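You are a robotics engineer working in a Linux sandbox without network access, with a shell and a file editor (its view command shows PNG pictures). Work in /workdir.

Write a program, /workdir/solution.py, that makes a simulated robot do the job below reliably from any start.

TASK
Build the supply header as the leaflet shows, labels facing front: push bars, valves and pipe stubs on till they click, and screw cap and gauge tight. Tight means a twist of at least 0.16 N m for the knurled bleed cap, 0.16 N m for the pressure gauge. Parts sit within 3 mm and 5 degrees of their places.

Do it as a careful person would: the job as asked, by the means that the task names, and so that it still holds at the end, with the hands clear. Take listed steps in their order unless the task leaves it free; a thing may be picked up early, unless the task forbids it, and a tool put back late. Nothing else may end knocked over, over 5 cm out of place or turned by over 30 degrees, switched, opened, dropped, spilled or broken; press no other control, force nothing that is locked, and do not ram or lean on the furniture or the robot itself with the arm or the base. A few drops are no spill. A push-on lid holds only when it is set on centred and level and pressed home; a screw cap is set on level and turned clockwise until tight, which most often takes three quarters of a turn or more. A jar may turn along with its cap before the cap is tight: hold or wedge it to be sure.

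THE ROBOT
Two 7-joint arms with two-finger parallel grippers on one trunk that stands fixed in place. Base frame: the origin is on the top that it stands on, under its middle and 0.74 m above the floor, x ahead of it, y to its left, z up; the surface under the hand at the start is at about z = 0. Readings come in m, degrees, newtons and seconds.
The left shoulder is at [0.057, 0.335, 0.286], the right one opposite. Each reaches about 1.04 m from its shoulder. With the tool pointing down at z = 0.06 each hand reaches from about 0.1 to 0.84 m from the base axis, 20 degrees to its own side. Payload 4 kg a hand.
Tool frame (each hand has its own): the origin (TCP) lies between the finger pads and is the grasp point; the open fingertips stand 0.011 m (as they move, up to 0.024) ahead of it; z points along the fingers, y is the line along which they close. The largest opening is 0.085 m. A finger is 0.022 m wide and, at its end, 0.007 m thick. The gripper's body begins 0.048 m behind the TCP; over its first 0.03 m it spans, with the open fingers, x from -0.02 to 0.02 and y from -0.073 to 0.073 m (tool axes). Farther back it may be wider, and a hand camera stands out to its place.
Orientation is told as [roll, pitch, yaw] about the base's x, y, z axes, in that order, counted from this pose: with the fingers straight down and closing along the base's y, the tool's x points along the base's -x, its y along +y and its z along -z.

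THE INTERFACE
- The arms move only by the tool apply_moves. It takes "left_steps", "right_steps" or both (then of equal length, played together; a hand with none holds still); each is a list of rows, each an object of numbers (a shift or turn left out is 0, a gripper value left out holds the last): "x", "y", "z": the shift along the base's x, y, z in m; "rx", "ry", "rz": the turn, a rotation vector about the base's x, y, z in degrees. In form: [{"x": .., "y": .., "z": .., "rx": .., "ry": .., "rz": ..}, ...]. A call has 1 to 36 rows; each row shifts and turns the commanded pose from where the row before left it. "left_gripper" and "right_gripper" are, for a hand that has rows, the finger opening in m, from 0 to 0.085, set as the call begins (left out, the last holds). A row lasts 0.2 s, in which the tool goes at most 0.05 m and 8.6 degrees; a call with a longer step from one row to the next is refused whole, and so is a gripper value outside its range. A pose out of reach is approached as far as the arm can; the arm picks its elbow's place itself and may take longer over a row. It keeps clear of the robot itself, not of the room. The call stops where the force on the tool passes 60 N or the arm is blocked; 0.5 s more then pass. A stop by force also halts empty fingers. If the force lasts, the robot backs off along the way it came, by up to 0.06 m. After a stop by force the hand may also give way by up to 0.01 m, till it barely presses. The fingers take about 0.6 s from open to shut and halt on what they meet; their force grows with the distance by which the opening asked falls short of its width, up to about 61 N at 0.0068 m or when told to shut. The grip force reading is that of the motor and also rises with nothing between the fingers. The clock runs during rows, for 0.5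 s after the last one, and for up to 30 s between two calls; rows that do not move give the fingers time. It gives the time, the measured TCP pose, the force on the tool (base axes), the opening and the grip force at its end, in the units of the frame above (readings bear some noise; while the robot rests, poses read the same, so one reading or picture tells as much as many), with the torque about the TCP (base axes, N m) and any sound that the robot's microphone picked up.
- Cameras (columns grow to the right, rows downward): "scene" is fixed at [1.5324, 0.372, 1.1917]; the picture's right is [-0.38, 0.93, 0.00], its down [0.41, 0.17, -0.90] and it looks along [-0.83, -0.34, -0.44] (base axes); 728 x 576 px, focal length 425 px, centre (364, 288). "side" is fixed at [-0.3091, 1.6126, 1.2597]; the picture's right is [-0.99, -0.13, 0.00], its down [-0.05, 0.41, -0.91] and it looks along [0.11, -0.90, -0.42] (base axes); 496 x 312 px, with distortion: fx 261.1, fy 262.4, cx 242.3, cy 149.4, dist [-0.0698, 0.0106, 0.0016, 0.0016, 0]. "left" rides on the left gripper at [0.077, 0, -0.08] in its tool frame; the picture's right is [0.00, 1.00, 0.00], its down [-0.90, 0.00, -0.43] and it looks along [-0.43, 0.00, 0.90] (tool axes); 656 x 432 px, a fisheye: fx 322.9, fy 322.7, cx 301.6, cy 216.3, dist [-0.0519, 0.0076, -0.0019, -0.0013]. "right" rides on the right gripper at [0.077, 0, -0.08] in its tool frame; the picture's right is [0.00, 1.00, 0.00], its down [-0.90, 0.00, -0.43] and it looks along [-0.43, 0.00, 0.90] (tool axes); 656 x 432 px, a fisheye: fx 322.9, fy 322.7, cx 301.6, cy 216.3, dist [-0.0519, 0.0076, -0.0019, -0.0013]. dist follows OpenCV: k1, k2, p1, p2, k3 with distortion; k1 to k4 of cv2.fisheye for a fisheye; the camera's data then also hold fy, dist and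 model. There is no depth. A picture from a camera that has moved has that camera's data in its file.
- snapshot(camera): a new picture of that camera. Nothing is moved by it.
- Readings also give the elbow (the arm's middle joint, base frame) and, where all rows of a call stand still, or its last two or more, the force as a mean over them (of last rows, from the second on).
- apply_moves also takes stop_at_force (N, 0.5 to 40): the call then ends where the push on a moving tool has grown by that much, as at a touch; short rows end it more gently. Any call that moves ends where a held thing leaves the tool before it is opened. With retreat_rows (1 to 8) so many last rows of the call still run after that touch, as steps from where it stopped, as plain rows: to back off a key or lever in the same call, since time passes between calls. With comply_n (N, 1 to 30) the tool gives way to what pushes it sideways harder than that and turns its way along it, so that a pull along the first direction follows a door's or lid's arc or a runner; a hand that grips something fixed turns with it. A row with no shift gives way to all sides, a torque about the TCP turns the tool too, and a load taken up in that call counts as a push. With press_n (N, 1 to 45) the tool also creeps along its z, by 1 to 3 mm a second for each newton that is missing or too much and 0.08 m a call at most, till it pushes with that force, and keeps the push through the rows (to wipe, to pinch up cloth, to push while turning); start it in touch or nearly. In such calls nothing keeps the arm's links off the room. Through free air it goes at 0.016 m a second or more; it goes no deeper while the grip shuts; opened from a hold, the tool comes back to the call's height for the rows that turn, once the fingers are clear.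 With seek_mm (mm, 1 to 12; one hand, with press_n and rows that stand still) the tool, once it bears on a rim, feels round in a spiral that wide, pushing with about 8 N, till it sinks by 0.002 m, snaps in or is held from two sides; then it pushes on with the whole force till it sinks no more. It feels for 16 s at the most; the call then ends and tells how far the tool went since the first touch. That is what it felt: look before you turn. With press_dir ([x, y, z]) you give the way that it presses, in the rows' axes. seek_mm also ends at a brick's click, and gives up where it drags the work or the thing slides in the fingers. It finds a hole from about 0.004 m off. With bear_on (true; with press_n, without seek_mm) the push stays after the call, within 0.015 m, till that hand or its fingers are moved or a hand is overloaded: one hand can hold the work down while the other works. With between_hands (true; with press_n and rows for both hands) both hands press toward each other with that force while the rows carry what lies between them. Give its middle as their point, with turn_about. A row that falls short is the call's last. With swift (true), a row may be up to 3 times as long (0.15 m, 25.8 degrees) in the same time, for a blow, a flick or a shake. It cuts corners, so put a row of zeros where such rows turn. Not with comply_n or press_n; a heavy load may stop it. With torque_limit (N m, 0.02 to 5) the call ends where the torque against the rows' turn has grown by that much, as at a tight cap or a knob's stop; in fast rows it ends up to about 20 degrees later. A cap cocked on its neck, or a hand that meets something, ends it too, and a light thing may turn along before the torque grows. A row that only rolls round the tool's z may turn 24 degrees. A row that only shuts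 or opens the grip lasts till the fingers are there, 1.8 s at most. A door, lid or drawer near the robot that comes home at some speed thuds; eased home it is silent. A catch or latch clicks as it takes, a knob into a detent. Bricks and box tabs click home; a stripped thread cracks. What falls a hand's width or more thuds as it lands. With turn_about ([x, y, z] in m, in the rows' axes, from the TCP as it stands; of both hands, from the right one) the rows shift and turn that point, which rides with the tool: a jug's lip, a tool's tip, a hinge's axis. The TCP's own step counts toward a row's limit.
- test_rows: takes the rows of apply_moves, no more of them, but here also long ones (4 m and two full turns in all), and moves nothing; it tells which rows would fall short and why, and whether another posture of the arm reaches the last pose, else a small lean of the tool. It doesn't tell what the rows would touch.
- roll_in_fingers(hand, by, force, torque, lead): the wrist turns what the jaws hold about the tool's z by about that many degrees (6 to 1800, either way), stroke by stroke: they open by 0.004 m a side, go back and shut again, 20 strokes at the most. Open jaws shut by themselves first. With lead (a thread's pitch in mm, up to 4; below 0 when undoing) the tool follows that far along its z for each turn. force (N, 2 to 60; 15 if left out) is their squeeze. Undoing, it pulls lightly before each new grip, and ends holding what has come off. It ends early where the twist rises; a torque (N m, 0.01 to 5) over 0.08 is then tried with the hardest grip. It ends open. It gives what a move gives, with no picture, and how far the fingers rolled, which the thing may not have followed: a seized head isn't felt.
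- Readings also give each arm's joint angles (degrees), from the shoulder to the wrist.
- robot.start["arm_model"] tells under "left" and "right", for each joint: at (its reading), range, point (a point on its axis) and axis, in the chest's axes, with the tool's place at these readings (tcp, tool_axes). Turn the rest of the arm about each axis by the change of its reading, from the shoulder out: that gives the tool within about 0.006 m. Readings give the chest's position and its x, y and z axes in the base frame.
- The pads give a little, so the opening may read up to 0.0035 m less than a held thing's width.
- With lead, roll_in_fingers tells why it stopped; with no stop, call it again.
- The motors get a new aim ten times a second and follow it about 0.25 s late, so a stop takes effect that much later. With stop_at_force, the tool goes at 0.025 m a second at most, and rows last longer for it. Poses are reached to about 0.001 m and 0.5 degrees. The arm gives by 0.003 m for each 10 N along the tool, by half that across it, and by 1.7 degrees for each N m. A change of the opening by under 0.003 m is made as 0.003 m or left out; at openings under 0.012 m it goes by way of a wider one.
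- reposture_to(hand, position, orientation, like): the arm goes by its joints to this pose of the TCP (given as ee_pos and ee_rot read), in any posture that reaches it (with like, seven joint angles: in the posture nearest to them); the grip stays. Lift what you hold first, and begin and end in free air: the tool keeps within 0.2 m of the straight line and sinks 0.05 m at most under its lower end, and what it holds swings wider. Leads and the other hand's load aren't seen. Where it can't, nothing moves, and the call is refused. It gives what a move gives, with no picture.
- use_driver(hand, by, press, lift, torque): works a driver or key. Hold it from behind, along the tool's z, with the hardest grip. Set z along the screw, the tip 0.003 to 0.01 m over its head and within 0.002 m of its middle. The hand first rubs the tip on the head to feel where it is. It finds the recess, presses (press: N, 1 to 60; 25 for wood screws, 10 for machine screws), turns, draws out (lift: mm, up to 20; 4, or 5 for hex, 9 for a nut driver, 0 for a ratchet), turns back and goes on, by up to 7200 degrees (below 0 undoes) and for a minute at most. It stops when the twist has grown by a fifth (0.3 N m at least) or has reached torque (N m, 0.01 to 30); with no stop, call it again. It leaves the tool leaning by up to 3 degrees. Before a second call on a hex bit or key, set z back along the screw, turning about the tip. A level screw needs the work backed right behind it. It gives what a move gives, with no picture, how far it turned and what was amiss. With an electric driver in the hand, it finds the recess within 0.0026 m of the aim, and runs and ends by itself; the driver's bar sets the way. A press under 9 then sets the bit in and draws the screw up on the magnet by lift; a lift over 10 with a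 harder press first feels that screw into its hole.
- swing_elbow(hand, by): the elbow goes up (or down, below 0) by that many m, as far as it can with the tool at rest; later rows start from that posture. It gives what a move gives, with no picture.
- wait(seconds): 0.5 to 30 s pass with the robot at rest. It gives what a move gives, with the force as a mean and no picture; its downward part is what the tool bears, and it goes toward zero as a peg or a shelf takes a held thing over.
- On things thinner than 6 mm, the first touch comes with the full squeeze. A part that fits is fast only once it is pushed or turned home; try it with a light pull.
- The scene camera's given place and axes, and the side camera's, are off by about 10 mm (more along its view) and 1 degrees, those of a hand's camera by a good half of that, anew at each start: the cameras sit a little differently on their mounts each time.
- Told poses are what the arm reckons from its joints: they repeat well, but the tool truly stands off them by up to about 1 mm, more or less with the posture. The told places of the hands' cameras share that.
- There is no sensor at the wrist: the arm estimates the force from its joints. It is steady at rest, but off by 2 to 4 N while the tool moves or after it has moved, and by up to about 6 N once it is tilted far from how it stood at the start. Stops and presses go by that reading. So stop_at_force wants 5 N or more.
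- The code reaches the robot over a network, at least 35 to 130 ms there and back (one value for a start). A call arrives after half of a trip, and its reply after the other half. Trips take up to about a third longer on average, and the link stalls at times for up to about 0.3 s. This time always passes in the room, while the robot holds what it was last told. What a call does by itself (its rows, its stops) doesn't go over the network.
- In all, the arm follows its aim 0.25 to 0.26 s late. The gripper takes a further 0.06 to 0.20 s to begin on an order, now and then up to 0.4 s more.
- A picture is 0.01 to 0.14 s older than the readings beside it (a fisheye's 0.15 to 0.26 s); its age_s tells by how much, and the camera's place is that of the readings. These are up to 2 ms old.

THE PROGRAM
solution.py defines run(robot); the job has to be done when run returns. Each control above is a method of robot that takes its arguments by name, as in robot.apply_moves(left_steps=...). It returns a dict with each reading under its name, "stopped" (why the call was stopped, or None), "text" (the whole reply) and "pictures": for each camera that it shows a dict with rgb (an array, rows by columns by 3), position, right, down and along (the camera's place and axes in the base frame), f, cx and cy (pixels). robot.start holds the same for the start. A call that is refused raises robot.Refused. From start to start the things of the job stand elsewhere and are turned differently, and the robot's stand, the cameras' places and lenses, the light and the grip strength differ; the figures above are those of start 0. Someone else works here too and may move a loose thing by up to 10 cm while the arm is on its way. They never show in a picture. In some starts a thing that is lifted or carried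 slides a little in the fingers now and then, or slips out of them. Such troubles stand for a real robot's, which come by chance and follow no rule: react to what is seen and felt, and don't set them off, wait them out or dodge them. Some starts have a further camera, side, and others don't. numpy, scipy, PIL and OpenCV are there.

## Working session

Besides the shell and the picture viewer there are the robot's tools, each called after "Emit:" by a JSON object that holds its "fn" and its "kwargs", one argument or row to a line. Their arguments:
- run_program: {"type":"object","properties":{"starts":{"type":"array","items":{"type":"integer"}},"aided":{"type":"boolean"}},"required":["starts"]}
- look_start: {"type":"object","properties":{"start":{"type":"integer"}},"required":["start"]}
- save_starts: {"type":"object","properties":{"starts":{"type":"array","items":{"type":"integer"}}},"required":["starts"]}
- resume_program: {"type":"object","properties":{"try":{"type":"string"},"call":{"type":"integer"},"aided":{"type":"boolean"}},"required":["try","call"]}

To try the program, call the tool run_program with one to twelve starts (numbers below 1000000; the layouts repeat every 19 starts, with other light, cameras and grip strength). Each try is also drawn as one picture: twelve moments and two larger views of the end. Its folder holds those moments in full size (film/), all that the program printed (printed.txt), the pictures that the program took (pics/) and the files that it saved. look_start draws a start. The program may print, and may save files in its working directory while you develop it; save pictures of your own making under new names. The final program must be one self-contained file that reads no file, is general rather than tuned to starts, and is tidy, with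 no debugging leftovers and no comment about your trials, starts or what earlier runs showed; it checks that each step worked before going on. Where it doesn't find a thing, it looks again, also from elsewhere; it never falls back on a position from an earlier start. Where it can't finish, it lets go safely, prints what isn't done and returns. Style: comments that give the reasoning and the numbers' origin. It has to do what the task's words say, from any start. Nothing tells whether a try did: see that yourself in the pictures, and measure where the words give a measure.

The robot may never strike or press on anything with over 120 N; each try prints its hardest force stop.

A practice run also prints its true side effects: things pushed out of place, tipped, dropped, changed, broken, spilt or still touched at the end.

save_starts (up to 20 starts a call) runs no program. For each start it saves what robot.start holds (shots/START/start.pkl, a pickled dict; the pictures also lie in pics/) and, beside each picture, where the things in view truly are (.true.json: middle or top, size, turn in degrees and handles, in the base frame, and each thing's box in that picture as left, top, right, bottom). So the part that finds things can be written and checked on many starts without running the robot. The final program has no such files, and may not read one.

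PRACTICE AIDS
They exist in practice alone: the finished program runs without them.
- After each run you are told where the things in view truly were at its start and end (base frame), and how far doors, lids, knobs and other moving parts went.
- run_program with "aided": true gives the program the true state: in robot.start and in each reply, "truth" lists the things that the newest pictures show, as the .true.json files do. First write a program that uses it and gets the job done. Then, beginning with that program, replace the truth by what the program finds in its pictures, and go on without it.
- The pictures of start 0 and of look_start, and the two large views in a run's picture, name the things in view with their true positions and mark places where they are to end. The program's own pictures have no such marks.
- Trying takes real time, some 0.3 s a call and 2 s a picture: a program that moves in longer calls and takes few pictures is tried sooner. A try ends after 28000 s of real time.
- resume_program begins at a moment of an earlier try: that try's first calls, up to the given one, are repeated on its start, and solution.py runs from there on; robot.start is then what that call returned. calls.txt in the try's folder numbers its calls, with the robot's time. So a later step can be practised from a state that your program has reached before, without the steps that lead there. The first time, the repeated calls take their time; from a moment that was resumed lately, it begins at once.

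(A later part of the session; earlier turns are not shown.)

```bash
cd /workdir && ls -la . src dev && cat src/p1_motion.py
```

```text
.:
total 84
drwxr-xr-x  8 agent agent  4096 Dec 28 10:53 .
drwxr-xr-x 22 root  root   4096 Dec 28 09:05 ..
drwxr-xr-x  2 agent agent  4096 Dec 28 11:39 dev
drwxr-xr-x  2 agent agent  4096 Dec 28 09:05 pics
drwxr-xr-x 27 agent agent  4096 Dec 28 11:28 runs
drwxr-xr-x 29 agent agent  4096 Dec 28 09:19 shots
-rw-r--r--  1 agent agent 47284 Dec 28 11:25 solution.py
drwxr-xr-x  2 agent agent  4096 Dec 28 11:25 src
drwxr-xr-x  3 agent agent  4096 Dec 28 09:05 start0

dev:
total 5688
drwxr-xr-x 2 agent agent    4096 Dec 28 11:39 .
drwxr-xr-x 8 agent agent    4096 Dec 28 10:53 ..
-rw-r--r-- 1 agent agent    2961 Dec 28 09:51 base.py
-rw-r--r-- 1 agent agent     488 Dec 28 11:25 build.py
-rw-r--r-- 1 agent agent    4209 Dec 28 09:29 cam.py
-rw-r--r-- 1 agent agent 5743692 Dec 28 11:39 colours.pkl
-rw-r--r-- 1 agent agent    1968 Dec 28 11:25 common.py
-rw-r--r-- 1 agent agent    2989 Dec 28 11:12 dims.py
-rw-r--r-- 1 agent agent    4785 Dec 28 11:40 lib.py
-rw-r--r-- 1 agent agent     820 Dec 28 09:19 lst.py
-rw-r--r-- 1 agent agent     293 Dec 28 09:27 m005.pkl
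-rw-r--r-- 1 agent agent     624 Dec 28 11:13 m_hand.py
-rw-r--r-- 1 agent agent     189 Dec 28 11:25 m_survey.py
-rw-r--r-- 1 agent agent     504 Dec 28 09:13 show.py
-rw-r--r-- 1 agent agent     269 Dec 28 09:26 t1.py
-rw-r--r-- 1 agent agent     825 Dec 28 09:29 t2.py
-rw-r--r-- 1 agent agent     171 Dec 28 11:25 tail.py
-rw-r--r-- 1 agent agent    1715 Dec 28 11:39 train.py

src:
total 64
drwxr-xr-x 2 agent agent  4096 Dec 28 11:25 .
drwxr-xr-x 8 agent agent  4096 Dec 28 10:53 ..
-rw-r--r-- 1 agent agent 13336 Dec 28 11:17 p1_motion.py
-rw-r--r-- 1 agent agent 10142 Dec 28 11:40 p2_shapes.py
-rw-r--r-- 1 agent agent 11717 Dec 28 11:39 p3_vision.py
-rw-r--r-- 1 agent agent  8449 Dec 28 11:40 p4_search.py
-rw-r--r-- 1 agent agent  2541 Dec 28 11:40 p5_bench.py
import functools
import itertools

import cv2
import numpy as np
from scipy import ndimage
from scipy.spatial import ConvexHull
from scipy.spatial.transform import Rotation

MM = 0.001
UP = np.array([0.0, 0.0, 1.0])


class Trouble(Exception):
    """A step went wrong in a way that calls for a new look and another attempt."""


# ----------------------------------------------------------------------------------------------
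# Poses (4 x 4 matrices; metres and degrees)
# ----------------------------------------------------------------------------------------------

def shift(*xyz):
    pose = np.eye(4)
    pose[:3, 3] = np.ravel(xyz)
    return pose


def spin(vector):
    """The turn by a rotation vector in radians."""
    pose = np.eye(4)
    pose[:3, :3] = cv2.Rodrigues(np.asarray(vector, float))[0]
    return pose


def turn(axis, degrees):
    return spin(np.eye(3)["xyz".index(axis)] * np.radians(degrees))


def inverse(pose):
    back = np.eye(4)
    back[:3, :3] = pose[:3, :3].T
    back[:3, 3] = -pose[:3, 3] @ pose[:3, :3]
    return back


def carry(pose, points):
    return points @ pose[:3, :3].T + pose[:3, 3]


def raised(pose, height):
    return shift(0, 0, height) @ pose


def moved_to(pose, position):
    return shift(position - pose[:3, 3]) @ pose


def between(start, end):
    """Shift and rotation vector (radians), in base axes, that lead from one pose to another."""
    rotation = Rotation.from_matrix(end[:3, :3] @ start[:3, :3].T)
    return np.r_[end[:3, 3] - start[:3, 3], rotation.as_rotvec()]


def stepped(pose, step):
    return moved_to(spin(step[3:]) @ pose, pose[:3, 3] + step[:3])


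def wrapped(degrees):
    return (degrees + 180) % 360 - 180


def heading(vector):
    return np.degrees(np.arctan2(vector[1], vector[0]))


def angle(a, b):
    return np.degrees(np.arccos(np.clip(a @ b, -1, 1)))


HAND_DOWN = np.diag([-1.0, 1.0, -1.0, 1.0])     # the tool's axes at roll = pitch = yaw = 0


def tool_pose(position, yaw=0.0, pitch=0.0):
    return shift(position) @ turn("z", yaw) @ turn("y", pitch) @ HAND_DOWN


def yaw_and_lean(tool):
    """Splits a tool's attitude into a yaw and the lean (rotation vector) that comes before it."""
    x, y, z, w = Rotation.from_matrix((tool @ HAND_DOWN)[:3, :3]).as_quat()
    yaw = wrapped(np.degrees(2 * np.arctan2(z, w)))
    return yaw, between(HAND_DOWN, turn("z", -yaw) @ tool)[3:]


# ----------------------------------------------------------------------------------------------
# The arms
# ----------------------------------------------------------------------------------------------

def as_row(step):
    values = np.r_[step[:3], np.degrees(step[3:])]
    return dict(zip(("x", "y", "z", "rx", "ry", "rz"), map(float, values)))


class Arm:
    """One arm: its readings, its kinematics and its moves."""

    def __init__(self, robot, name):
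        self.robot, self.name = robot, name
        model = robot.start["arm_model"][name]
        chest = shift(robot.start["chest position"])
        chest[:3, :3] = np.transpose(robot.start["chest axes"])
        self.at = np.radians(model["at"])
        self.low, self.high = np.radians(model["range"]).T
        self.points = carry(chest, np.array(model["point"]))
        self.axes = np.array(model["axis"]) @ chest[:3, :3].T
        self.axes /= np.linalg.norm(self.axes, axis=1, keepdims=True)
        self.shoulder = self.points[1]
        self.read(robot.start)
        self.home = self.pose
        self.wrist = np.linalg.norm(self.points[5] - self.pose[:3, 3])    # behind the TCP
        self.mount = np.zeros(6)        # how its camera sits off the told place
        self.parked = False

    def read(self, reply):
        self.pose = shift(reply[self.name + "_ee_pos"])
        attitude = Rotation.from_euler("xyz", reply[self.name + "_ee_rot"], degrees=True)
        self.pose[:3, :3] = attitude.as_matrix() @ HAND_DOWN[:3, :3]
        self.joints = np.radians(reply[self.name + "_joint angles"])
        self.opening = reply[self.name + "_grip_width"]
        self.force = np.array(reply.get(self.name + "_mean force", reply[self.name + "_wrist_force"]))
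        return reply

    # ---- kinematics

    def chain(self, joints):
        """Tool pose, Jacobian and joint points at these joint angles."""
        link, points, axes = np.eye(4), np.zeros((7, 3)), np.zeros((7, 3))
        for i, change in enumerate(joints - self.at):
            points[i], axes[i] = carry(link, self.points[i]), link[:3, :3] @ self.axes[i]
            step = spin(self.axes[i] * change)
            step[:3, 3] = self.points[i] - step[:3, :3] @ self.points[i]
            link = link @ step
        tool = link @ self.home
        return tool, np.c_[np.cross(axes, tool[:3, 3] - points), axes].T, points

    def solve(self, goal, joints, margin=0.0):
        """The joint angles for a pose by the least joint motion, as the robot's rows go; or None."""
        low, high = self.low + margin, self.high - margin
        joints = np.clip(joints, low, high)
        for _ in range(40):
            tool, jacobian, _ = self.chain(joints)
            error = between(tool, goal)
            if np.abs(error).max() < 5e-4:
                return joints
            free = np.ones(7, bool)
            for _ in range(3):
                active = jacobian * free
                step = active.T @ np.linalg.solve(active @ active.T + 1e-4 * np.eye(6), error)
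                stuck = ((joints <= low) & (step < 0)) | ((joints >= high) & (step > 0))
                if not stuck.any():
                    break
                free &= ~stuck
            joints = np.clip(joints + step * min(1, 0.3 / np.abs(step).max()), low, high)
        return None

    def follow(self, poses, joints):
        """The posture in which a run through these poses ends, and its lowest elbow; or None."""
        elbow = np.inf
        for pose in poses:
            joints = self.solve(pose, joints)
            if joints is None:
                return None
            elbow = min(elbow, self.chain(joints)[2][3, 2])
        return joints, elbow

    def stretch(self, tool):
        """Distance from shoulder to wrist, which the elbow's range confines."""
        return np.linalg.norm(tool[:3, 3] - self.wrist * tool[:3, 2] - self.shoulder)

    def reaches(self, tool):
        # The elbow's ends (145 and 2 degrees) give 0.243 and 0.735 m; the rest is a reserve for
        # corrections and for the lead of the command while pressing.
        return 0.262 < self.stretch(tool) < 0.715

    def azimuth(self, position):
        return heading(position - self.shoulder)

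    def postures(self, poses):
        """Postures at the first pose from which all the others follow, high elbow first."""
        found = []
        wrist = poses[0][:3, 3] - self.wrist * poses[0][:3, 2]
        for swivel, roll in itertools.product((0, -50, 50), (-120, 0, 120)):
            first = np.sign(self.axes[0, 2]) * self.azimuth(wrist) + swivel
            seed = np.radians([first, 25, swivel, 95, 0, 60, roll])
            joints = self.solve(poses[0], seed, margin=np.radians(3))
            end = None if joints is None else self.follow(poses, joints)
            if end is not None:
                room = min(np.min(np.minimum(q - self.low, self.high - q)[[0, 2, 4, 5, 6]])
                           for q in (joints, end[0]))
                found.append((end[1] + 0.2 * min(room, 0.6), joints))
        return [joints for _, joints in sorted(found, key=lambda entry: -entry[0])]

    # ---- moves

    def rows(self, rows, grip=None, **options):
        if grip is not None:
            options[self.name + "_gripper"] = float(np.clip(grip, 0, 0.085))
        self.parked = False
        return self.read(self.robot.apply_moves(**{self.name + "_steps": rows}, **options))

    def rows_through(self, poses, stride):
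        """Rows from the measured pose on; a row may be 0.05 m and 8.6 degrees long."""
        rows = []
        for start, end in zip([self.pose] + poses, poses):
            step = between(start, end)
            count = max(np.linalg.norm(step[:3]) / stride, np.degrees(np.linalg.norm(step[3:])) / 8.4)
            count = max(1, int(np.ceil(count)))
            rows += [as_row(step / count)] * count
        return rows

    def move(self, poses, stride=0.045, grip=None, **options):
        """Goes through the poses in straight lines; anything that ends the move early is trouble."""
        rows = self.rows_through(list(poses), stride)
        for first in range(0, len(rows), 36):
            reply = self.rows(rows[first:first + 36], grip, **options)
            if reply["stopped"] or "out of reach" in reply["text"]:
                raise Trouble(f"{self.name} arm: {reply['stopped'] or 'a pose was out of reach'}")

    def settle(self, goal, within=0.5 * MM):
        """A move ends up to 1 mm and 0.5 degrees off, so the rest is asked for again."""
        for _ in range(3):
            error = between(self.pose, goal)
            if np.linalg.norm(error[:3]) < within and np.linalg.norm(error[3:]) < np.radians(0.4):
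                break
            self.move([goal], stride=0.01)

    def grip(self, opening):
        """A single row that stands still lasts till the fingers are there."""
        return self.rows([{}], grip=opening)

    def can(self, poses):
        """Asks the robot itself, which also knows where the arm would meet its own body."""
        poses = poses[::-1][::len(poses) // 36 + 1][::-1]
        rows = [as_row(between(a, b)) for a, b in zip([self.pose] + poses, poses)]
        try:
            return "fall short" not in self.robot.test_rows(**{self.name + "_steps": rows})["text"]
        except self.robot.Refused:
            return False

    def arc(self, start, end, long_way):
        """Poses that swing round the arm's own foot instead of cutting across it."""
        (yaw0, lean0), (yaw1, lean1) = yaw_and_lean(start), yaw_and_lean(end)
        yaw = wrapped(yaw1 - yaw0)
        yaw -= 360 * np.sign(yaw) * long_way
        polar0, polar1 = ([np.linalg.norm((p[:3, 3] - self.shoulder)[:2]), self.azimuth(p[:3, 3]), p[2, 3]]
                          for p in (start, end))
        change = np.subtract(polar1, polar0)
        length = np.linalg.norm([change[0], np.radians(change[1]) * max(polar0[0], polar1[0]), change[2]])
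        turned = abs(yaw) + np.degrees(np.linalg.norm(lean1 - lean0))
        poses = []
        for part in np.linspace(0, 1, int(max(length / 0.085, turned / 16)) + 2)[1:]:
            radius, azimuth, z = polar0 + part * change
            position = self.shoulder * [1, 1, 0] + carry(turn("z", azimuth), np.array([radius, 0, z]))
            poses.append(shift(position) @ turn("z", yaw0 + part * yaw)
                         @ spin(lean0 + part * (lean1 - lean0)) @ HAND_DOWN)
        return poses

    def aloft(self, tool, height):
        """The pose above this one at that height at least, drawn in where that is too far."""
        high = raised(tool, max(0, height - tool[2, 3]))
        inward = (self.shoulder - high[:3, 3]) * [1, 1, 0]
        while self.stretch(high) > 0.725:
            high = shift(0.01 * inward) @ high
        return high

    def travel(self, goal, height, then=(), grip=None):
        """Up to a safe height, across and down to the goal, in a posture that suits what follows."""
        start, over = self.aloft(self.pose, height), self.aloft(goal, height)
        ways = []
        for long_way in (False, True):
            path = [start] + self.arc(start, over, long_way) + [goal]
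            end = self.follow(path + list(then), self.joints)
            # An elbow that sinks shows that the wrist is being wound against its end.
            if end is not None and end[1] > 0.42:
                ways.append((0.1 * long_way - end[1], path))
        for _, path in sorted(ways, key=lambda way: way[0]):
            if self.can(path + list(then)):
                return self.move(path, grip=grip)
        # A change of posture may sink by 0.05 m and swing wide, so it is made well above everything.
        self.move([self.aloft(self.pose, height + 0.1)], grip=grip)
        over = self.aloft(goal, height + 0.1)
        attitude = Rotation.from_matrix((over @ HAND_DOWN)[:3, :3]).as_euler("xyz", degrees=True)
        for joints in self.postures([over, goal] + list(then))[:3]:
            try:
                self.read(self.robot.reposture_to(hand=self.name, position=over[:3, 3].tolist(),
                                                  orientation=attitude.tolist(),
                                                  like=np.degrees(joints).tolist()))
            except self.robot.Refused:
                continue
            if self.can([goal] + list(then)):
                return self.move([goal])
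        raise Trouble(f"{self.name} arm: no way to {goal[:3, 3].round(3)}")

    def park(self):
        """Stretched out to its own side, so that even its upper arm leans away from the work."""
        if not self.parked:
            azimuth = 80 * np.sign(self.shoulder[1]) if self.name == "left" else -25
            reach = 0.58 if self.name == "left" else 0.36
            spot = self.shoulder * [1, 1, 0] + carry(turn("z", azimuth), np.array([reach, 0, 0.4]))
            self.travel(tool_pose(spot, azimuth - 120), 0.3)
            self.parked = True
```

```bash
cd /workdir && cat src/p2_shapes.py
```

```text
# ----------------------------------------------------------------------------------------------
# Shapes (given in mm, as measured in calibrated close-up pictures)
# ----------------------------------------------------------------------------------------------

GREY, WOOD, BRASS, COPPER, RED, BLUE, BLACK, WHITE = range(8)


class Solid:
    """A convex piece of one colour: the planes of its faces, and points along its edges."""

    def __init__(self, corners, colour):
        self.corners, self.colour = np.array(corners, float) * MM, colour
        self.middle = self.corners.mean(axis=0)
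        self.radius = np.linalg.norm(self.corners - self.middle, axis=1).max()
        hull = ConvexHull(self.corners)
        self.planes = np.unique(hull.equations.round(7), axis=0)
        points, along, faces = [], [], []
        for face, corner in itertools.product(range(len(hull.simplices)), range(3)):
            other = hull.neighbors[face, corner]
            normals = hull.equations[[face, other], :3]
            if other > face and normals[0] @ normals[1] < 0.9999:
                start, end = self.corners[np.delete(hull.simplices[face], corner)]
                length = np.linalg.norm(end - start)
                count = int(np.ceil(length / max(2 * MM, length / 40)))
                points += [start + (end - start) * (i + 0.5) / count for i in range(count)]
                along += [(end - start) / length] * count
                faces += [normals] * count
        self.points, self.along, self.faces = np.array(points), np.array(along), np.array(faces)

    def depth(self, origin, rays):
        """How far these unit rays go till they meet it."""
        depth = np.full(len(rays), np.inf)
        near = passing(origin, rays, self.middle, self.radius)
        if near.any():
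            slope = rays[near] @ self.planes[:, :3].T + 1e-12
            reach = -(self.planes[:, :3] @ origin + self.planes[:, 3]) / slope
            enter = np.where(slope < 0, reach, 0).max(axis=1)
            leave = np.where(slope > 0, reach, np.inf).min(axis=1)
            depth[near] = np.where((enter < leave) & (enter > 0.02), enter, np.inf)    # not the camera's own case
        return depth


def passing(origin, rays, middle, radius):
    offset = middle - origin
    return offset @ offset - np.maximum(rays @ offset, 0) ** 2 < radius ** 2


def block(xs, ys, zs, colour):
    return Solid(list(itertools.product(xs, ys, zs)), colour)


def lathe(profile, colour, y=0.0):
    """A round piece about an upright axis, from pairs of height and diameter."""
    around = np.radians(np.arange(0, 360, 12))
    return Solid([(d / 2 * np.cos(a), y + d / 2 * np.sin(a), z) for z, d in profile for a in around], colour)


class Shape:
    """Solids in a thing's own frame: z up as it stands in the header, the origin under its foot."""

    def __init__(self, solids):
        self.solids = solids
        self.corners = np.vstack([solid.corners for solid in solids])
        self.middle = (self.corners.min(axis=0) + self.corners.max(axis=0)) / 2
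        self.radius = np.linalg.norm(self.corners - self.middle, axis=1).max()


class Thing:
    """A shape at a pose in the base frame."""

    def __init__(self, shape, pose):
        self.shape, self.pose = shape, pose

    @property
    def middle(self):
        return carry(self.pose, self.shape.middle)

    @property
    def corners(self):
        return carry(self.pose, self.shape.corners)

    def overlaps(self, other):
        """Seen from above, they share over a third of the smaller one's outline."""
        outlines = [cv2.convexHull(np.float32(thing.corners[:, :2] / MM)) for thing in (self, other)]
        return cv2.intersectConvexConvex(*outlines)[0] > min(map(cv2.contourArea, outlines)) / 3


def cast(things, origin, rays):
    """The depth of what each ray meets first, and its colour; the table lies behind everything."""
    depth, colour = np.full(len(rays), np.inf), np.full(len(rays), GREY)
    for thing in things:
        near = np.flatnonzero(passing(origin, rays, thing.middle, thing.shape.radius))
        if len(near):
            start, local = carry(inverse(thing.pose), origin), rays[near] @ thing.pose[:3, :3]
            for solid in thing.shape.solids:
                met = solid.depth(start, local)
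                first = met < depth[near]
                depth[near[first]], colour[near[first]] = met[first], solid.colour
    return depth, colour


# Every frame is chosen so that in the finished header its axes are the board's: labels and handles
# face -x, which is the front, and the nipples are at the -y end.
ROWS = {RED: 42, BLUE: -42}         # x of the hot and the cold clips on the board
SPIGOTS, NIPPLE = (85, 28, -29), -83    # y on a bar
BOARD_TOP, CLIP_FLOOR = 18, 24


def board_shape():
    solids = [block((-80, 80), (-145, 145), (0, BOARD_TOP), WOOD)]
    for (colour, x), end in itertools.product(ROWS.items(), (1, -1)):
        solids.append(block((x - 18.4, x + 18.4), (90, 119) if end > 0 else (-124, -95), (18, CLIP_FLOOR), colour))
        tab = ((13.3, 24), (18.4, 24), (18.4, 44), (16.3, 44), (13.3, 40))
        solids += [Solid([(x + side * out, end * y, z) for out, z in tab for y in (99, 115)], colour)
                   for side in (1, -1)]
        wall = ((118.5, 24), (124, 24), (124, 35.6), (121, 35.6), (118.5, 32))
        solids.append(Solid([(x + out, end * y, z) for y, z in wall for out in (-12, 12)], colour))
    return Shape(solids)


def bar_shape(colour):
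    section = ((13, 0), (13, 21.5), (8.8, 26))
    solids = [Solid([(side * x, y, z) for x, z in section for side in (1, -1) for y in (-118, 118)], BRASS),
              block((-13.2, -12.5), (-90, 90), (6, 18.7), colour),
              lathe([(26, 18), (32, 18)], BRASS, NIPPLE), lathe([(32, 9.8), (41.7, 9.8)], BRASS, NIPPLE)]
    solids += [block((-7.5, 7.5), (y - 13, y + 13), (25.5, 26.2), colour) for y in (56.5, -0.5)]
    for y in SPIGOTS:
        solids += [lathe([(26, 20.7), (30.4, 20.7)], BRASS, y), lathe([(30.4, 15.2), (50, 15.2)], COPPER, y),
                   lathe([(49.5, 12.5), (50.1, 12.5)], BLACK, y)]
    return Shape(solids)


def valve_shape(colour):
    return Shape([lathe([(0, 25), (1, 27), (20, 27), (21.5, 23)], BRASS), lathe([(21.5, 23), (32.5, 23)], BRASS),
                  lathe([(32.5, 23), (34, 27), (49.5, 27), (51, 24)], BRASS), lathe([(51, 23), (54, 23)], colour),
                  block((-17, -10), (-3, 3), (24, 30), BRASS), block((-22, -17), (-4.8, 4.8), (11.7, 42.3), colour)])


def stub_shape(colour):
    return Shape([lathe([(0, 15), (62.3, 15)], colour), lathe([(62.3, 16.8), (69, 16.8), (70.8, 14)], BLACK)])


def cap_shape():
    return Shape([lathe([(0, 28), (16.5, 28), (17.6, 26)], BRASS)])


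def gauge_shape():
    return Shape([lathe([(0, 27), (18, 27)], BRASS), lathe([(18, 41.8), (34, 41.8), (34.8, 40.2)], BLACK),
                  lathe([(34.3, 38.6), (34.9, 38.6)], WHITE)])


def fingertip(opening):
    """How far the fingertips stand ahead of the TCP: they swing on links 57 mm long."""
    return (np.sqrt(57 ** 2 - (opening / MM / 2 - 5.5) ** 2) - 32.5) * MM


@functools.cache
def hand_shape(opening):
    """Gripper, camera and wrist in the tool's frame, for an opening in whole mm."""
    inner, tip = opening / 2, fingertip(opening * MM) / MM
    finger = [(11, inner, tip), (11, inner + 7.5, tip), (11, inner + 13, tip - 7), (11, inner + 13, tip - 38),
              (11, inner, tip - 38)]
    links = [(13, inner, tip - 38), (14, inner + 31, tip - 42), (17, 63 + opening / 15, -60 - opening / 4),
             (19, 45, -88), (19, 3, -72)]
    solids = [Solid([(face * x, side * y, z) for x, y, z in piece for face in (1, -1)], BLACK)
              for piece in (finger, links) for side in (1, -1)]
    palm = Solid([(x, side * y, z) for x in (-16, 16) for side in (1, -1) for y, z in ((20, -47), (42, -80), (38, -100))],
                 BLACK)
    return Shape(solids + [palm, lathe([(-100, 78), (-310, 80)], BLACK), block((-56, -30), (-19, 19), (-119, -81), BLACK),
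                           block((63, 100), (-20, 20), (-116, -80), BLACK), block((38, 85), (-30, 30), (-166, -100), BLACK)])


class Kind:
    """A sort of part: its shape, the colours that mark it, and the ways in which it can rest."""

    def __init__(self, name, shape, marks, rests, yaws, is_round=False):
        self.name, self.shape, self.marks, self.yaws, self.round = name, shape, marks, yaws, is_round
        self.colours = sorted({solid.colour for solid in shape.solids})
        # Each rest is its pose on a level top, with the middle over the origin.
        self.rests = []
        for rest in rests:
            middle, lowest = carry(rest, shape.middle), carry(rest, shape.corners)[:, 2].min()
            self.rests.append(shift(-middle[0], -middle[1], max(0, -lowest)) @ rest)


class Part(Thing):
    def __init__(self, kind, pose):
        super().__init__(kind.shape, pose)
        self.kind = kind


STANDING, LYING, HEADFIRST = np.eye(4), turn("x", 90), turn("x", 180)
BOARD = Kind("board", board_shape(), (RED, BLUE), [STANDING], range(0, 360, 6))
RACK = Kind("rack", Shape([block((-47, 47), (-72, 72), (0, 24), WOOD)]), (), [STANDING], range(0, 180, 6))
BASES = (BOARD, RACK)
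CAP = Kind("bleed cap", cap_shape(), (), [STANDING, LYING], range(0, 180, 20), is_round=True)
GAUGE = Kind("gauge", gauge_shape(), (WHITE,), [STANDING, LYING], range(0, 360, 20), is_round=True)
BAR, VALVE, STUB = {}, {}, {}
for hue, word in ((RED, "red"), (BLUE, "blue")):
    BAR[hue] = Kind(word + " bar", bar_shape(hue), (COPPER, hue), [STANDING, turn("y", 90), turn("y", -90)],
                    range(0, 360, 4))
    # A lying valve rolls till its handle touches the top, 22 degrees below level.
    VALVE[hue] = Kind(word + " valve", valve_shape(hue), (hue,),
                      [STANDING, LYING @ turn("z", 22), LYING @ turn("z", 158), HEADFIRST], range(0, 360, 12))
    # The rack's holes end 5 mm above the table.
    STUB[hue] = Kind(word + " stub", stub_shape(hue), (hue,), [shift(0, 0, 5 * MM), STANDING, LYING],
                     range(0, 360, 10), is_round=True)
```

```bash
cd /workdir && cut -c1-200 src/p3_vision.py
```

```text
# ----------------------------------------------------------------------------------------------
# Pictures, and fitting shapes to their edges
# ----------------------------------------------------------------------------------------------

COLOURS = [
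    (GREY, 2.34, (0.0, 0.0, 0.06), (0.02, 0.02, 0.11)),
    (GREY, 0.66, (0.01, -0.02, -0.44), (0.02, 0.02, 0.16)),
    (WOOD, 0.59, (0.11, -0.2, 0.32), (0.04, 0.02, 0.1)),
    (WOOD, 0.59, (0.19, -0.28, 0.03), (0.02, 0.03, 0.19)),
    (WOOD, 0.32, (0.24, -0.34, -0.31), (0.02, 0.03, 0.29)),
    (BRASS, 0.42, (0.26, -0.68, -0.47), (0.02, 0.05, 0.24)),
    (BRASS, 0.29, (0.21, -0.52, -0.6), (0.03, 0.09, 0.27)),
    (BRASS, 0.24, (0.32, -0.78, -0.68), (0.03, 0.07, 0.21)),
    (BRASS, 0.06, (0.04, -0.21, 0.4), (0.04, 0.17, 0.12)),
    (COPPER, 0.26, (0.63, -0.54, -0.83), (0.06, 0.09, 0.15)),
    (COPPER, 0.04, (0.43, -0.37, -0.11), (0.08, 0.06, 0.21)),
    (RED, 0.35, (1.09, -0.13, -1.03), (0.16, 0.05, 0.4)),
    (RED, 0.34, (0.84, -0.31, -0.83), (0.17, 0.06, 0.2)),
    (RED, 0.31, (0.82, -0.06, -0.42), (0.14, 0.03, 0.2)),
    (BLUE, 0.38, (-0.19, 0.39, -0.41), (0.05, 0.05, 0.32)),
    (BLUE, 0.33, (-0.39, 0.56, -0.84), (0.1, 0.09, 0.45)),
    (BLUE, 0.28, (0.04, 0.17, -0.75), (0.08, 0.1, 0.21)),
    (BLACK, 0.41, (0.04, -0.01, -0.42), (0.02, 0.02, 0.32)),
    (BLACK, 0.29, (0.07, -0.03, -1.14), (0.03, 0.03, 0.16)),
    (WHITE, 0.3, (0.03, -0.04, 0.41), (0.03, 0.02, 0.15)),
]


def hues(rgb, grey):
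    """Log ratios red : green and blue : green, and log brightness, with the table as neutral."""
    red, green, blue = np.moveaxis(np.log(rgb / grey + 0.06), -1, 0)
    return np.stack([red - green, blue - green, (red + green + blue) / 3], axis=-1)


class View:
    """One picture of a hand's fisheye camera."""

    def __init__(self, picture, arm):
        self.arm = arm
        self.image = cv2.GaussianBlur(picture["rgb"].astype(np.float32), (0, 0), 0.6)
        axes = np.transpose([picture["right"], picture["down"], picture["along"]])
        self.told = shift(picture["position"])
        self.told[:3, :3] = Rotation.from_matrix(axes).as_matrix()
        self.focal = np.array([picture["f"], picture.get("fy", picture["f"])])
        self.centre = np.array([picture["cx"], picture["cy"]])
        self.lens = np.r_[np.asarray(picture["dist"])[::-1], 1.0]
        self.hand = [Thing(hand_shape(round(arm.opening / MM)), arm.pose)]

    @property
    def pose(self):
        return self.told @ stepped(np.eye(4), self.arm.mount)

    def pixels(self, points):
        local = carry(inverse(self.pose), points)
        aside = np.hypot(local[..., 0], local[..., 1]) + 1e-12
        off_axis = np.arctan2(aside, local[..., 2])
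        scale = off_axis * np.polyval(self.lens, np.minimum(off_axis, 1.2) ** 2) / aside
        return local[..., :2] * scale[..., None] * self.focal + self.centre

    def shows(self, pixels):
        """Inside the frame and inside the lens's circle, which darkens from about 1.03 focal lengths."""
        size = np.array(self.image.shape[1::-1])
        return (((pixels > 2) & (pixels < size - 3)).all(axis=-1)
                & (np.linalg.norm((pixels - self.centre) / self.focal, axis=-1) < 1.0))

    def covered(self, things, grow):
        """The pixels that these things cover, with a border of so many pixels."""
        mask = np.zeros(self.image.shape[:2], np.uint8)
        for thing in things:
            for solid in thing.shape.solids:
                points = carry(thing.pose, solid.points)
                ahead = (points - self.pose[:3, 3]) @ self.pose[:3, 2] > 0.02
                if ahead.any():
                    cv2.fillConvexPoly(mask, cv2.convexHull(np.int32(self.pixels(points[ahead]) + 0.5)), 1)
        return cv2.dilate(mask, np.ones((2 * grow + 1,) * 2, np.uint8)) > 0

    def find(self, points):
        """Row and column of the points that are neither out of the picture nor behind the hand."""
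        pixels = self.pixels(points)
        seen = self.shows(pixels)
        columns, rows = np.int32(pixels[seen] + 0.5).T
        clear = ~self.covered(self.hand, 3)[rows, columns]
        seen[seen] = clear
        return seen, (rows[clear], columns[clear])

    def colours(self, rgb):
        """How likely these pixel values are of each colour."""
        features = hues(rgb, self.arm.grey).astype(np.float32)
        odds = np.zeros(rgb.shape[:-1] + (8,), np.float32)
        for colour, weight, mean, spread in COLOURS:
            distance = (((features - np.float32(mean)) / np.float32(spread)) ** 2).sum(axis=-1)
            odds[..., colour] += weight / np.prod(spread) * (1 + distance / 6) ** -4.5
        return odds / odds.sum(axis=-1, keepdims=True)

    def outline(self, thing, others):
        """Where the thing should show an edge between two colours.

        Gives the points, the shift in space that moves each one outward by a pixel, the colours
        inside and outside, and the solids that they belong to.
        """
        eye = self.pose[:3, 3]
        local_eye = carry(inverse(thing.pose), eye)
        found = []
        for index, solid in enumerate(thing.shape.solids):
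            sight = solid.points - local_eye
            facing = np.einsum("nfk,nk->nf", solid.faces, sight)
            rim = facing[:, 0] * facing[:, 1] < 0
            out = np.cross(sight[rim], solid.along[rim])
            out *= np.sign(np.einsum("nfk,nk->n", solid.faces[rim], out))[:, None]
            # An edge that points at the camera is too short in the picture to be found.
            clear = np.linalg.norm(out, axis=1) > 0.15 * np.linalg.norm(sight[rim], axis=1)
            found.append(np.c_[solid.points[rim], out, np.full((rim.sum(), 2), (solid.colour, index))][clear])
        found = np.vstack(found)
        points = carry(thing.pose, found[:, :3])
        seen = self.shows(self.pixels(points))
        found, points = found[seen], points[seen]
        distance = np.linalg.norm(points - eye, axis=1, keepdims=True)
        out = found[:, 3:6] @ thing.pose[:3, :3].T
        out *= distance / self.focal[0] / np.linalg.norm(out, axis=1, keepdims=True)
        rays = np.vstack([points + k * out - eye for k in (-0.3, -1.6, 0.3, 1.6)])
        rays /= np.linalg.norm(rays, axis=1, keepdims=True)
        depth, colour = (values.reshape(4, -1) for values in cast([thing] + others + self.hand, eye, rays))
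        keep = ((colour[:2] == found[:, 6]).all(axis=0) & (colour[2] == colour[3]) & (colour[2] != colour[0])
                & (depth[0] > distance[:, 0] - 4 * MM) & (depth[3] > distance[:, 0] - 8 * MM))
        return points[keep], out[keep], colour[0, keep], colour[3, keep], found[keep, 7].astype(int)

    def edges(self, thing, others, reach):
        """Looks for the outline within so many pixels: points, outward steps, offsets and strengths."""
        points, out, inner, outer, _ = self.outline(thing, others)
        if not len(points):
            return points, out, np.zeros(0), np.zeros(0)
        steps = np.arange(-2 * int(reach) - 6, 2 * int(reach) + 7) / 2
        start = self.pixels(points)
        lines = (start[:, None] + steps[:, None] * (self.pixels(points + out) - start)[:, None]).astype(np.float32)
        rgb = cv2.remap(self.image, lines[..., 0], lines[..., 1], cv2.INTER_LINEAR)
        odds, each = self.colours(rgb), np.arange(len(points))
        # The right colours 1 to 3 pixels to either side tell an edge from shadows and highlights ...
        side = ndimage.uniform_filter1d(odds[each, :, inner] - odds[each, :, outer], 5, axis=1)
        contrast = np.clip(side[:, 2:-10] - side[:, 10:-2], 0, None) / 2
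        # ... and the steepest change of the pixel values tells where exactly it lies.
        slope = np.linalg.norm(rgb[:, 2:] - rgb[:, :-2], axis=2)[:, 4:-4]
        peak = (slope[:, 1:-1] >= slope[:, :-2]) & (slope[:, 1:-1] > slope[:, 2:])
        strength = contrast * peak * slope[:, 1:-1] / (slope[:, 1:-1] + 8)
        best = np.argmax(strength / (1 + (steps[6:-6] / reach) ** 2), axis=1)
        before, at, after = (slope[each, best + k] for k in range(3))
        fine = np.clip((after - before) / (2 * (2 * at - before - after) + 1e-6), -0.5, 0.5)
        return points, out, steps[6 + best] + fine / 2, strength[each, best]


def solve_step(rows, offsets, weights, slack, drift, scale):
    """The change of the unknowns that meets the edges best, by reweighted least squares.

    An edge counts less from scale pixels off. The unknowns, which have changed by drift so far,
    are held near their first values with the standard deviations in slack.
    """
    step = np.zeros(len(slack))
    for _ in range(6):
        # Neighbouring edge points err alike, so each is taken as no better than one pixel.
        weighted = rows.T * weights / (1 + ((offsets - rows @ step) / scale) ** 2)
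        step = np.linalg.solve(weighted @ rows + np.diag(slack ** -2.0), weighted @ offsets - drift / slack ** 2)
    return step


def fit(thing, others, views, slack, reaches=(8, 4, 2), frame=None):
    """Moves a thing onto its edges in the pictures, and tells which share of them it then meets.

    The slack (three in mm, three in degrees) is how far it may be off, in the axes and about the
    origin of the frame; left out, these are the base's axes at the thing's middle.
    """
    slack = np.r_[np.multiply(slack[:3], MM), np.radians(slack[3:])] + 1e-6
    frame = shift(thing.middle) if frame is None else frame
    first, drift = thing.pose, np.zeros(6)
    for reach in reaches:
        points, out, offsets, strengths = map(np.concatenate, zip(*(view.edges(thing, others, reach) for view in views)))
        across = out / (out ** 2).sum(axis=1, keepdims=True) @ frame[:3, :3]
        rows = np.c_[across, np.cross(carry(inverse(frame), points) - drift[:3], across)]
        step = solve_step(rows, offsets, strengths, slack, drift, reach / 3)
        drift += step
        thing.pose = frame @ stepped(np.eye(4), drift) @ inverse(frame) @ first
    return np.sum((strengths > 0.12) & (np.abs(offsets - rows @ step) < 1.2)) / (len(points) + 10)


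def calibrate(things, views, reaches):
    """Fits the cameras' mounts together with the places and yaws of things that rest on the table."""
    arms = list(dict.fromkeys(view.arm for view in views))
    slack = np.r_[np.tile(np.r_[[5 * MM] * 3, [np.radians(0.6)] * 3], len(arms)),
                  np.tile([10 * MM, 10 * MM, np.radians(5)], len(things))]
    for reach in reaches:
        blocks = []
        for view, (index, thing) in itertools.product(views, enumerate(things)):
            points, out, offsets, strengths = view.edges(thing, [t for t in things if t is not thing], reach)
            across = out / (out ** 2).sum(axis=1, keepdims=True)
            rows = np.zeros((len(points), len(slack)))
            column, own = 6 * arms.index(view.arm), across @ view.told[:3, :3]
            rows[:, column:column + 6] = -np.c_[own, np.cross((points - view.pose[:3, 3]) @ view.told[:3, :3], own)]
            column = 6 * len(arms) + 3 * index
            rows[:, column:column + 3] = np.c_[across[:, :2], np.cross(points - thing.middle, across)[:, 2]]
            blocks.append((rows, offsets, strengths))
        drift = np.r_[np.ravel([arm.mount for arm in arms]), np.zeros(3 * len(things))]
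        step = solve_step(*map(np.concatenate, zip(*blocks)), slack, drift, reach / 3)
        for arm, change in zip(arms, step.reshape(-1, 3)[:2 * len(arms)].reshape(-1, 6)):
            arm.mount = arm.mount + change
        for thing, (x, y, yaw) in zip(things, step[6 * len(arms):].reshape(-1, 3)):
            thing.pose = shift(thing.middle + [x, y, 0]) @ spin(yaw * UP) @ shift(-thing.middle) @ thing.pose
```

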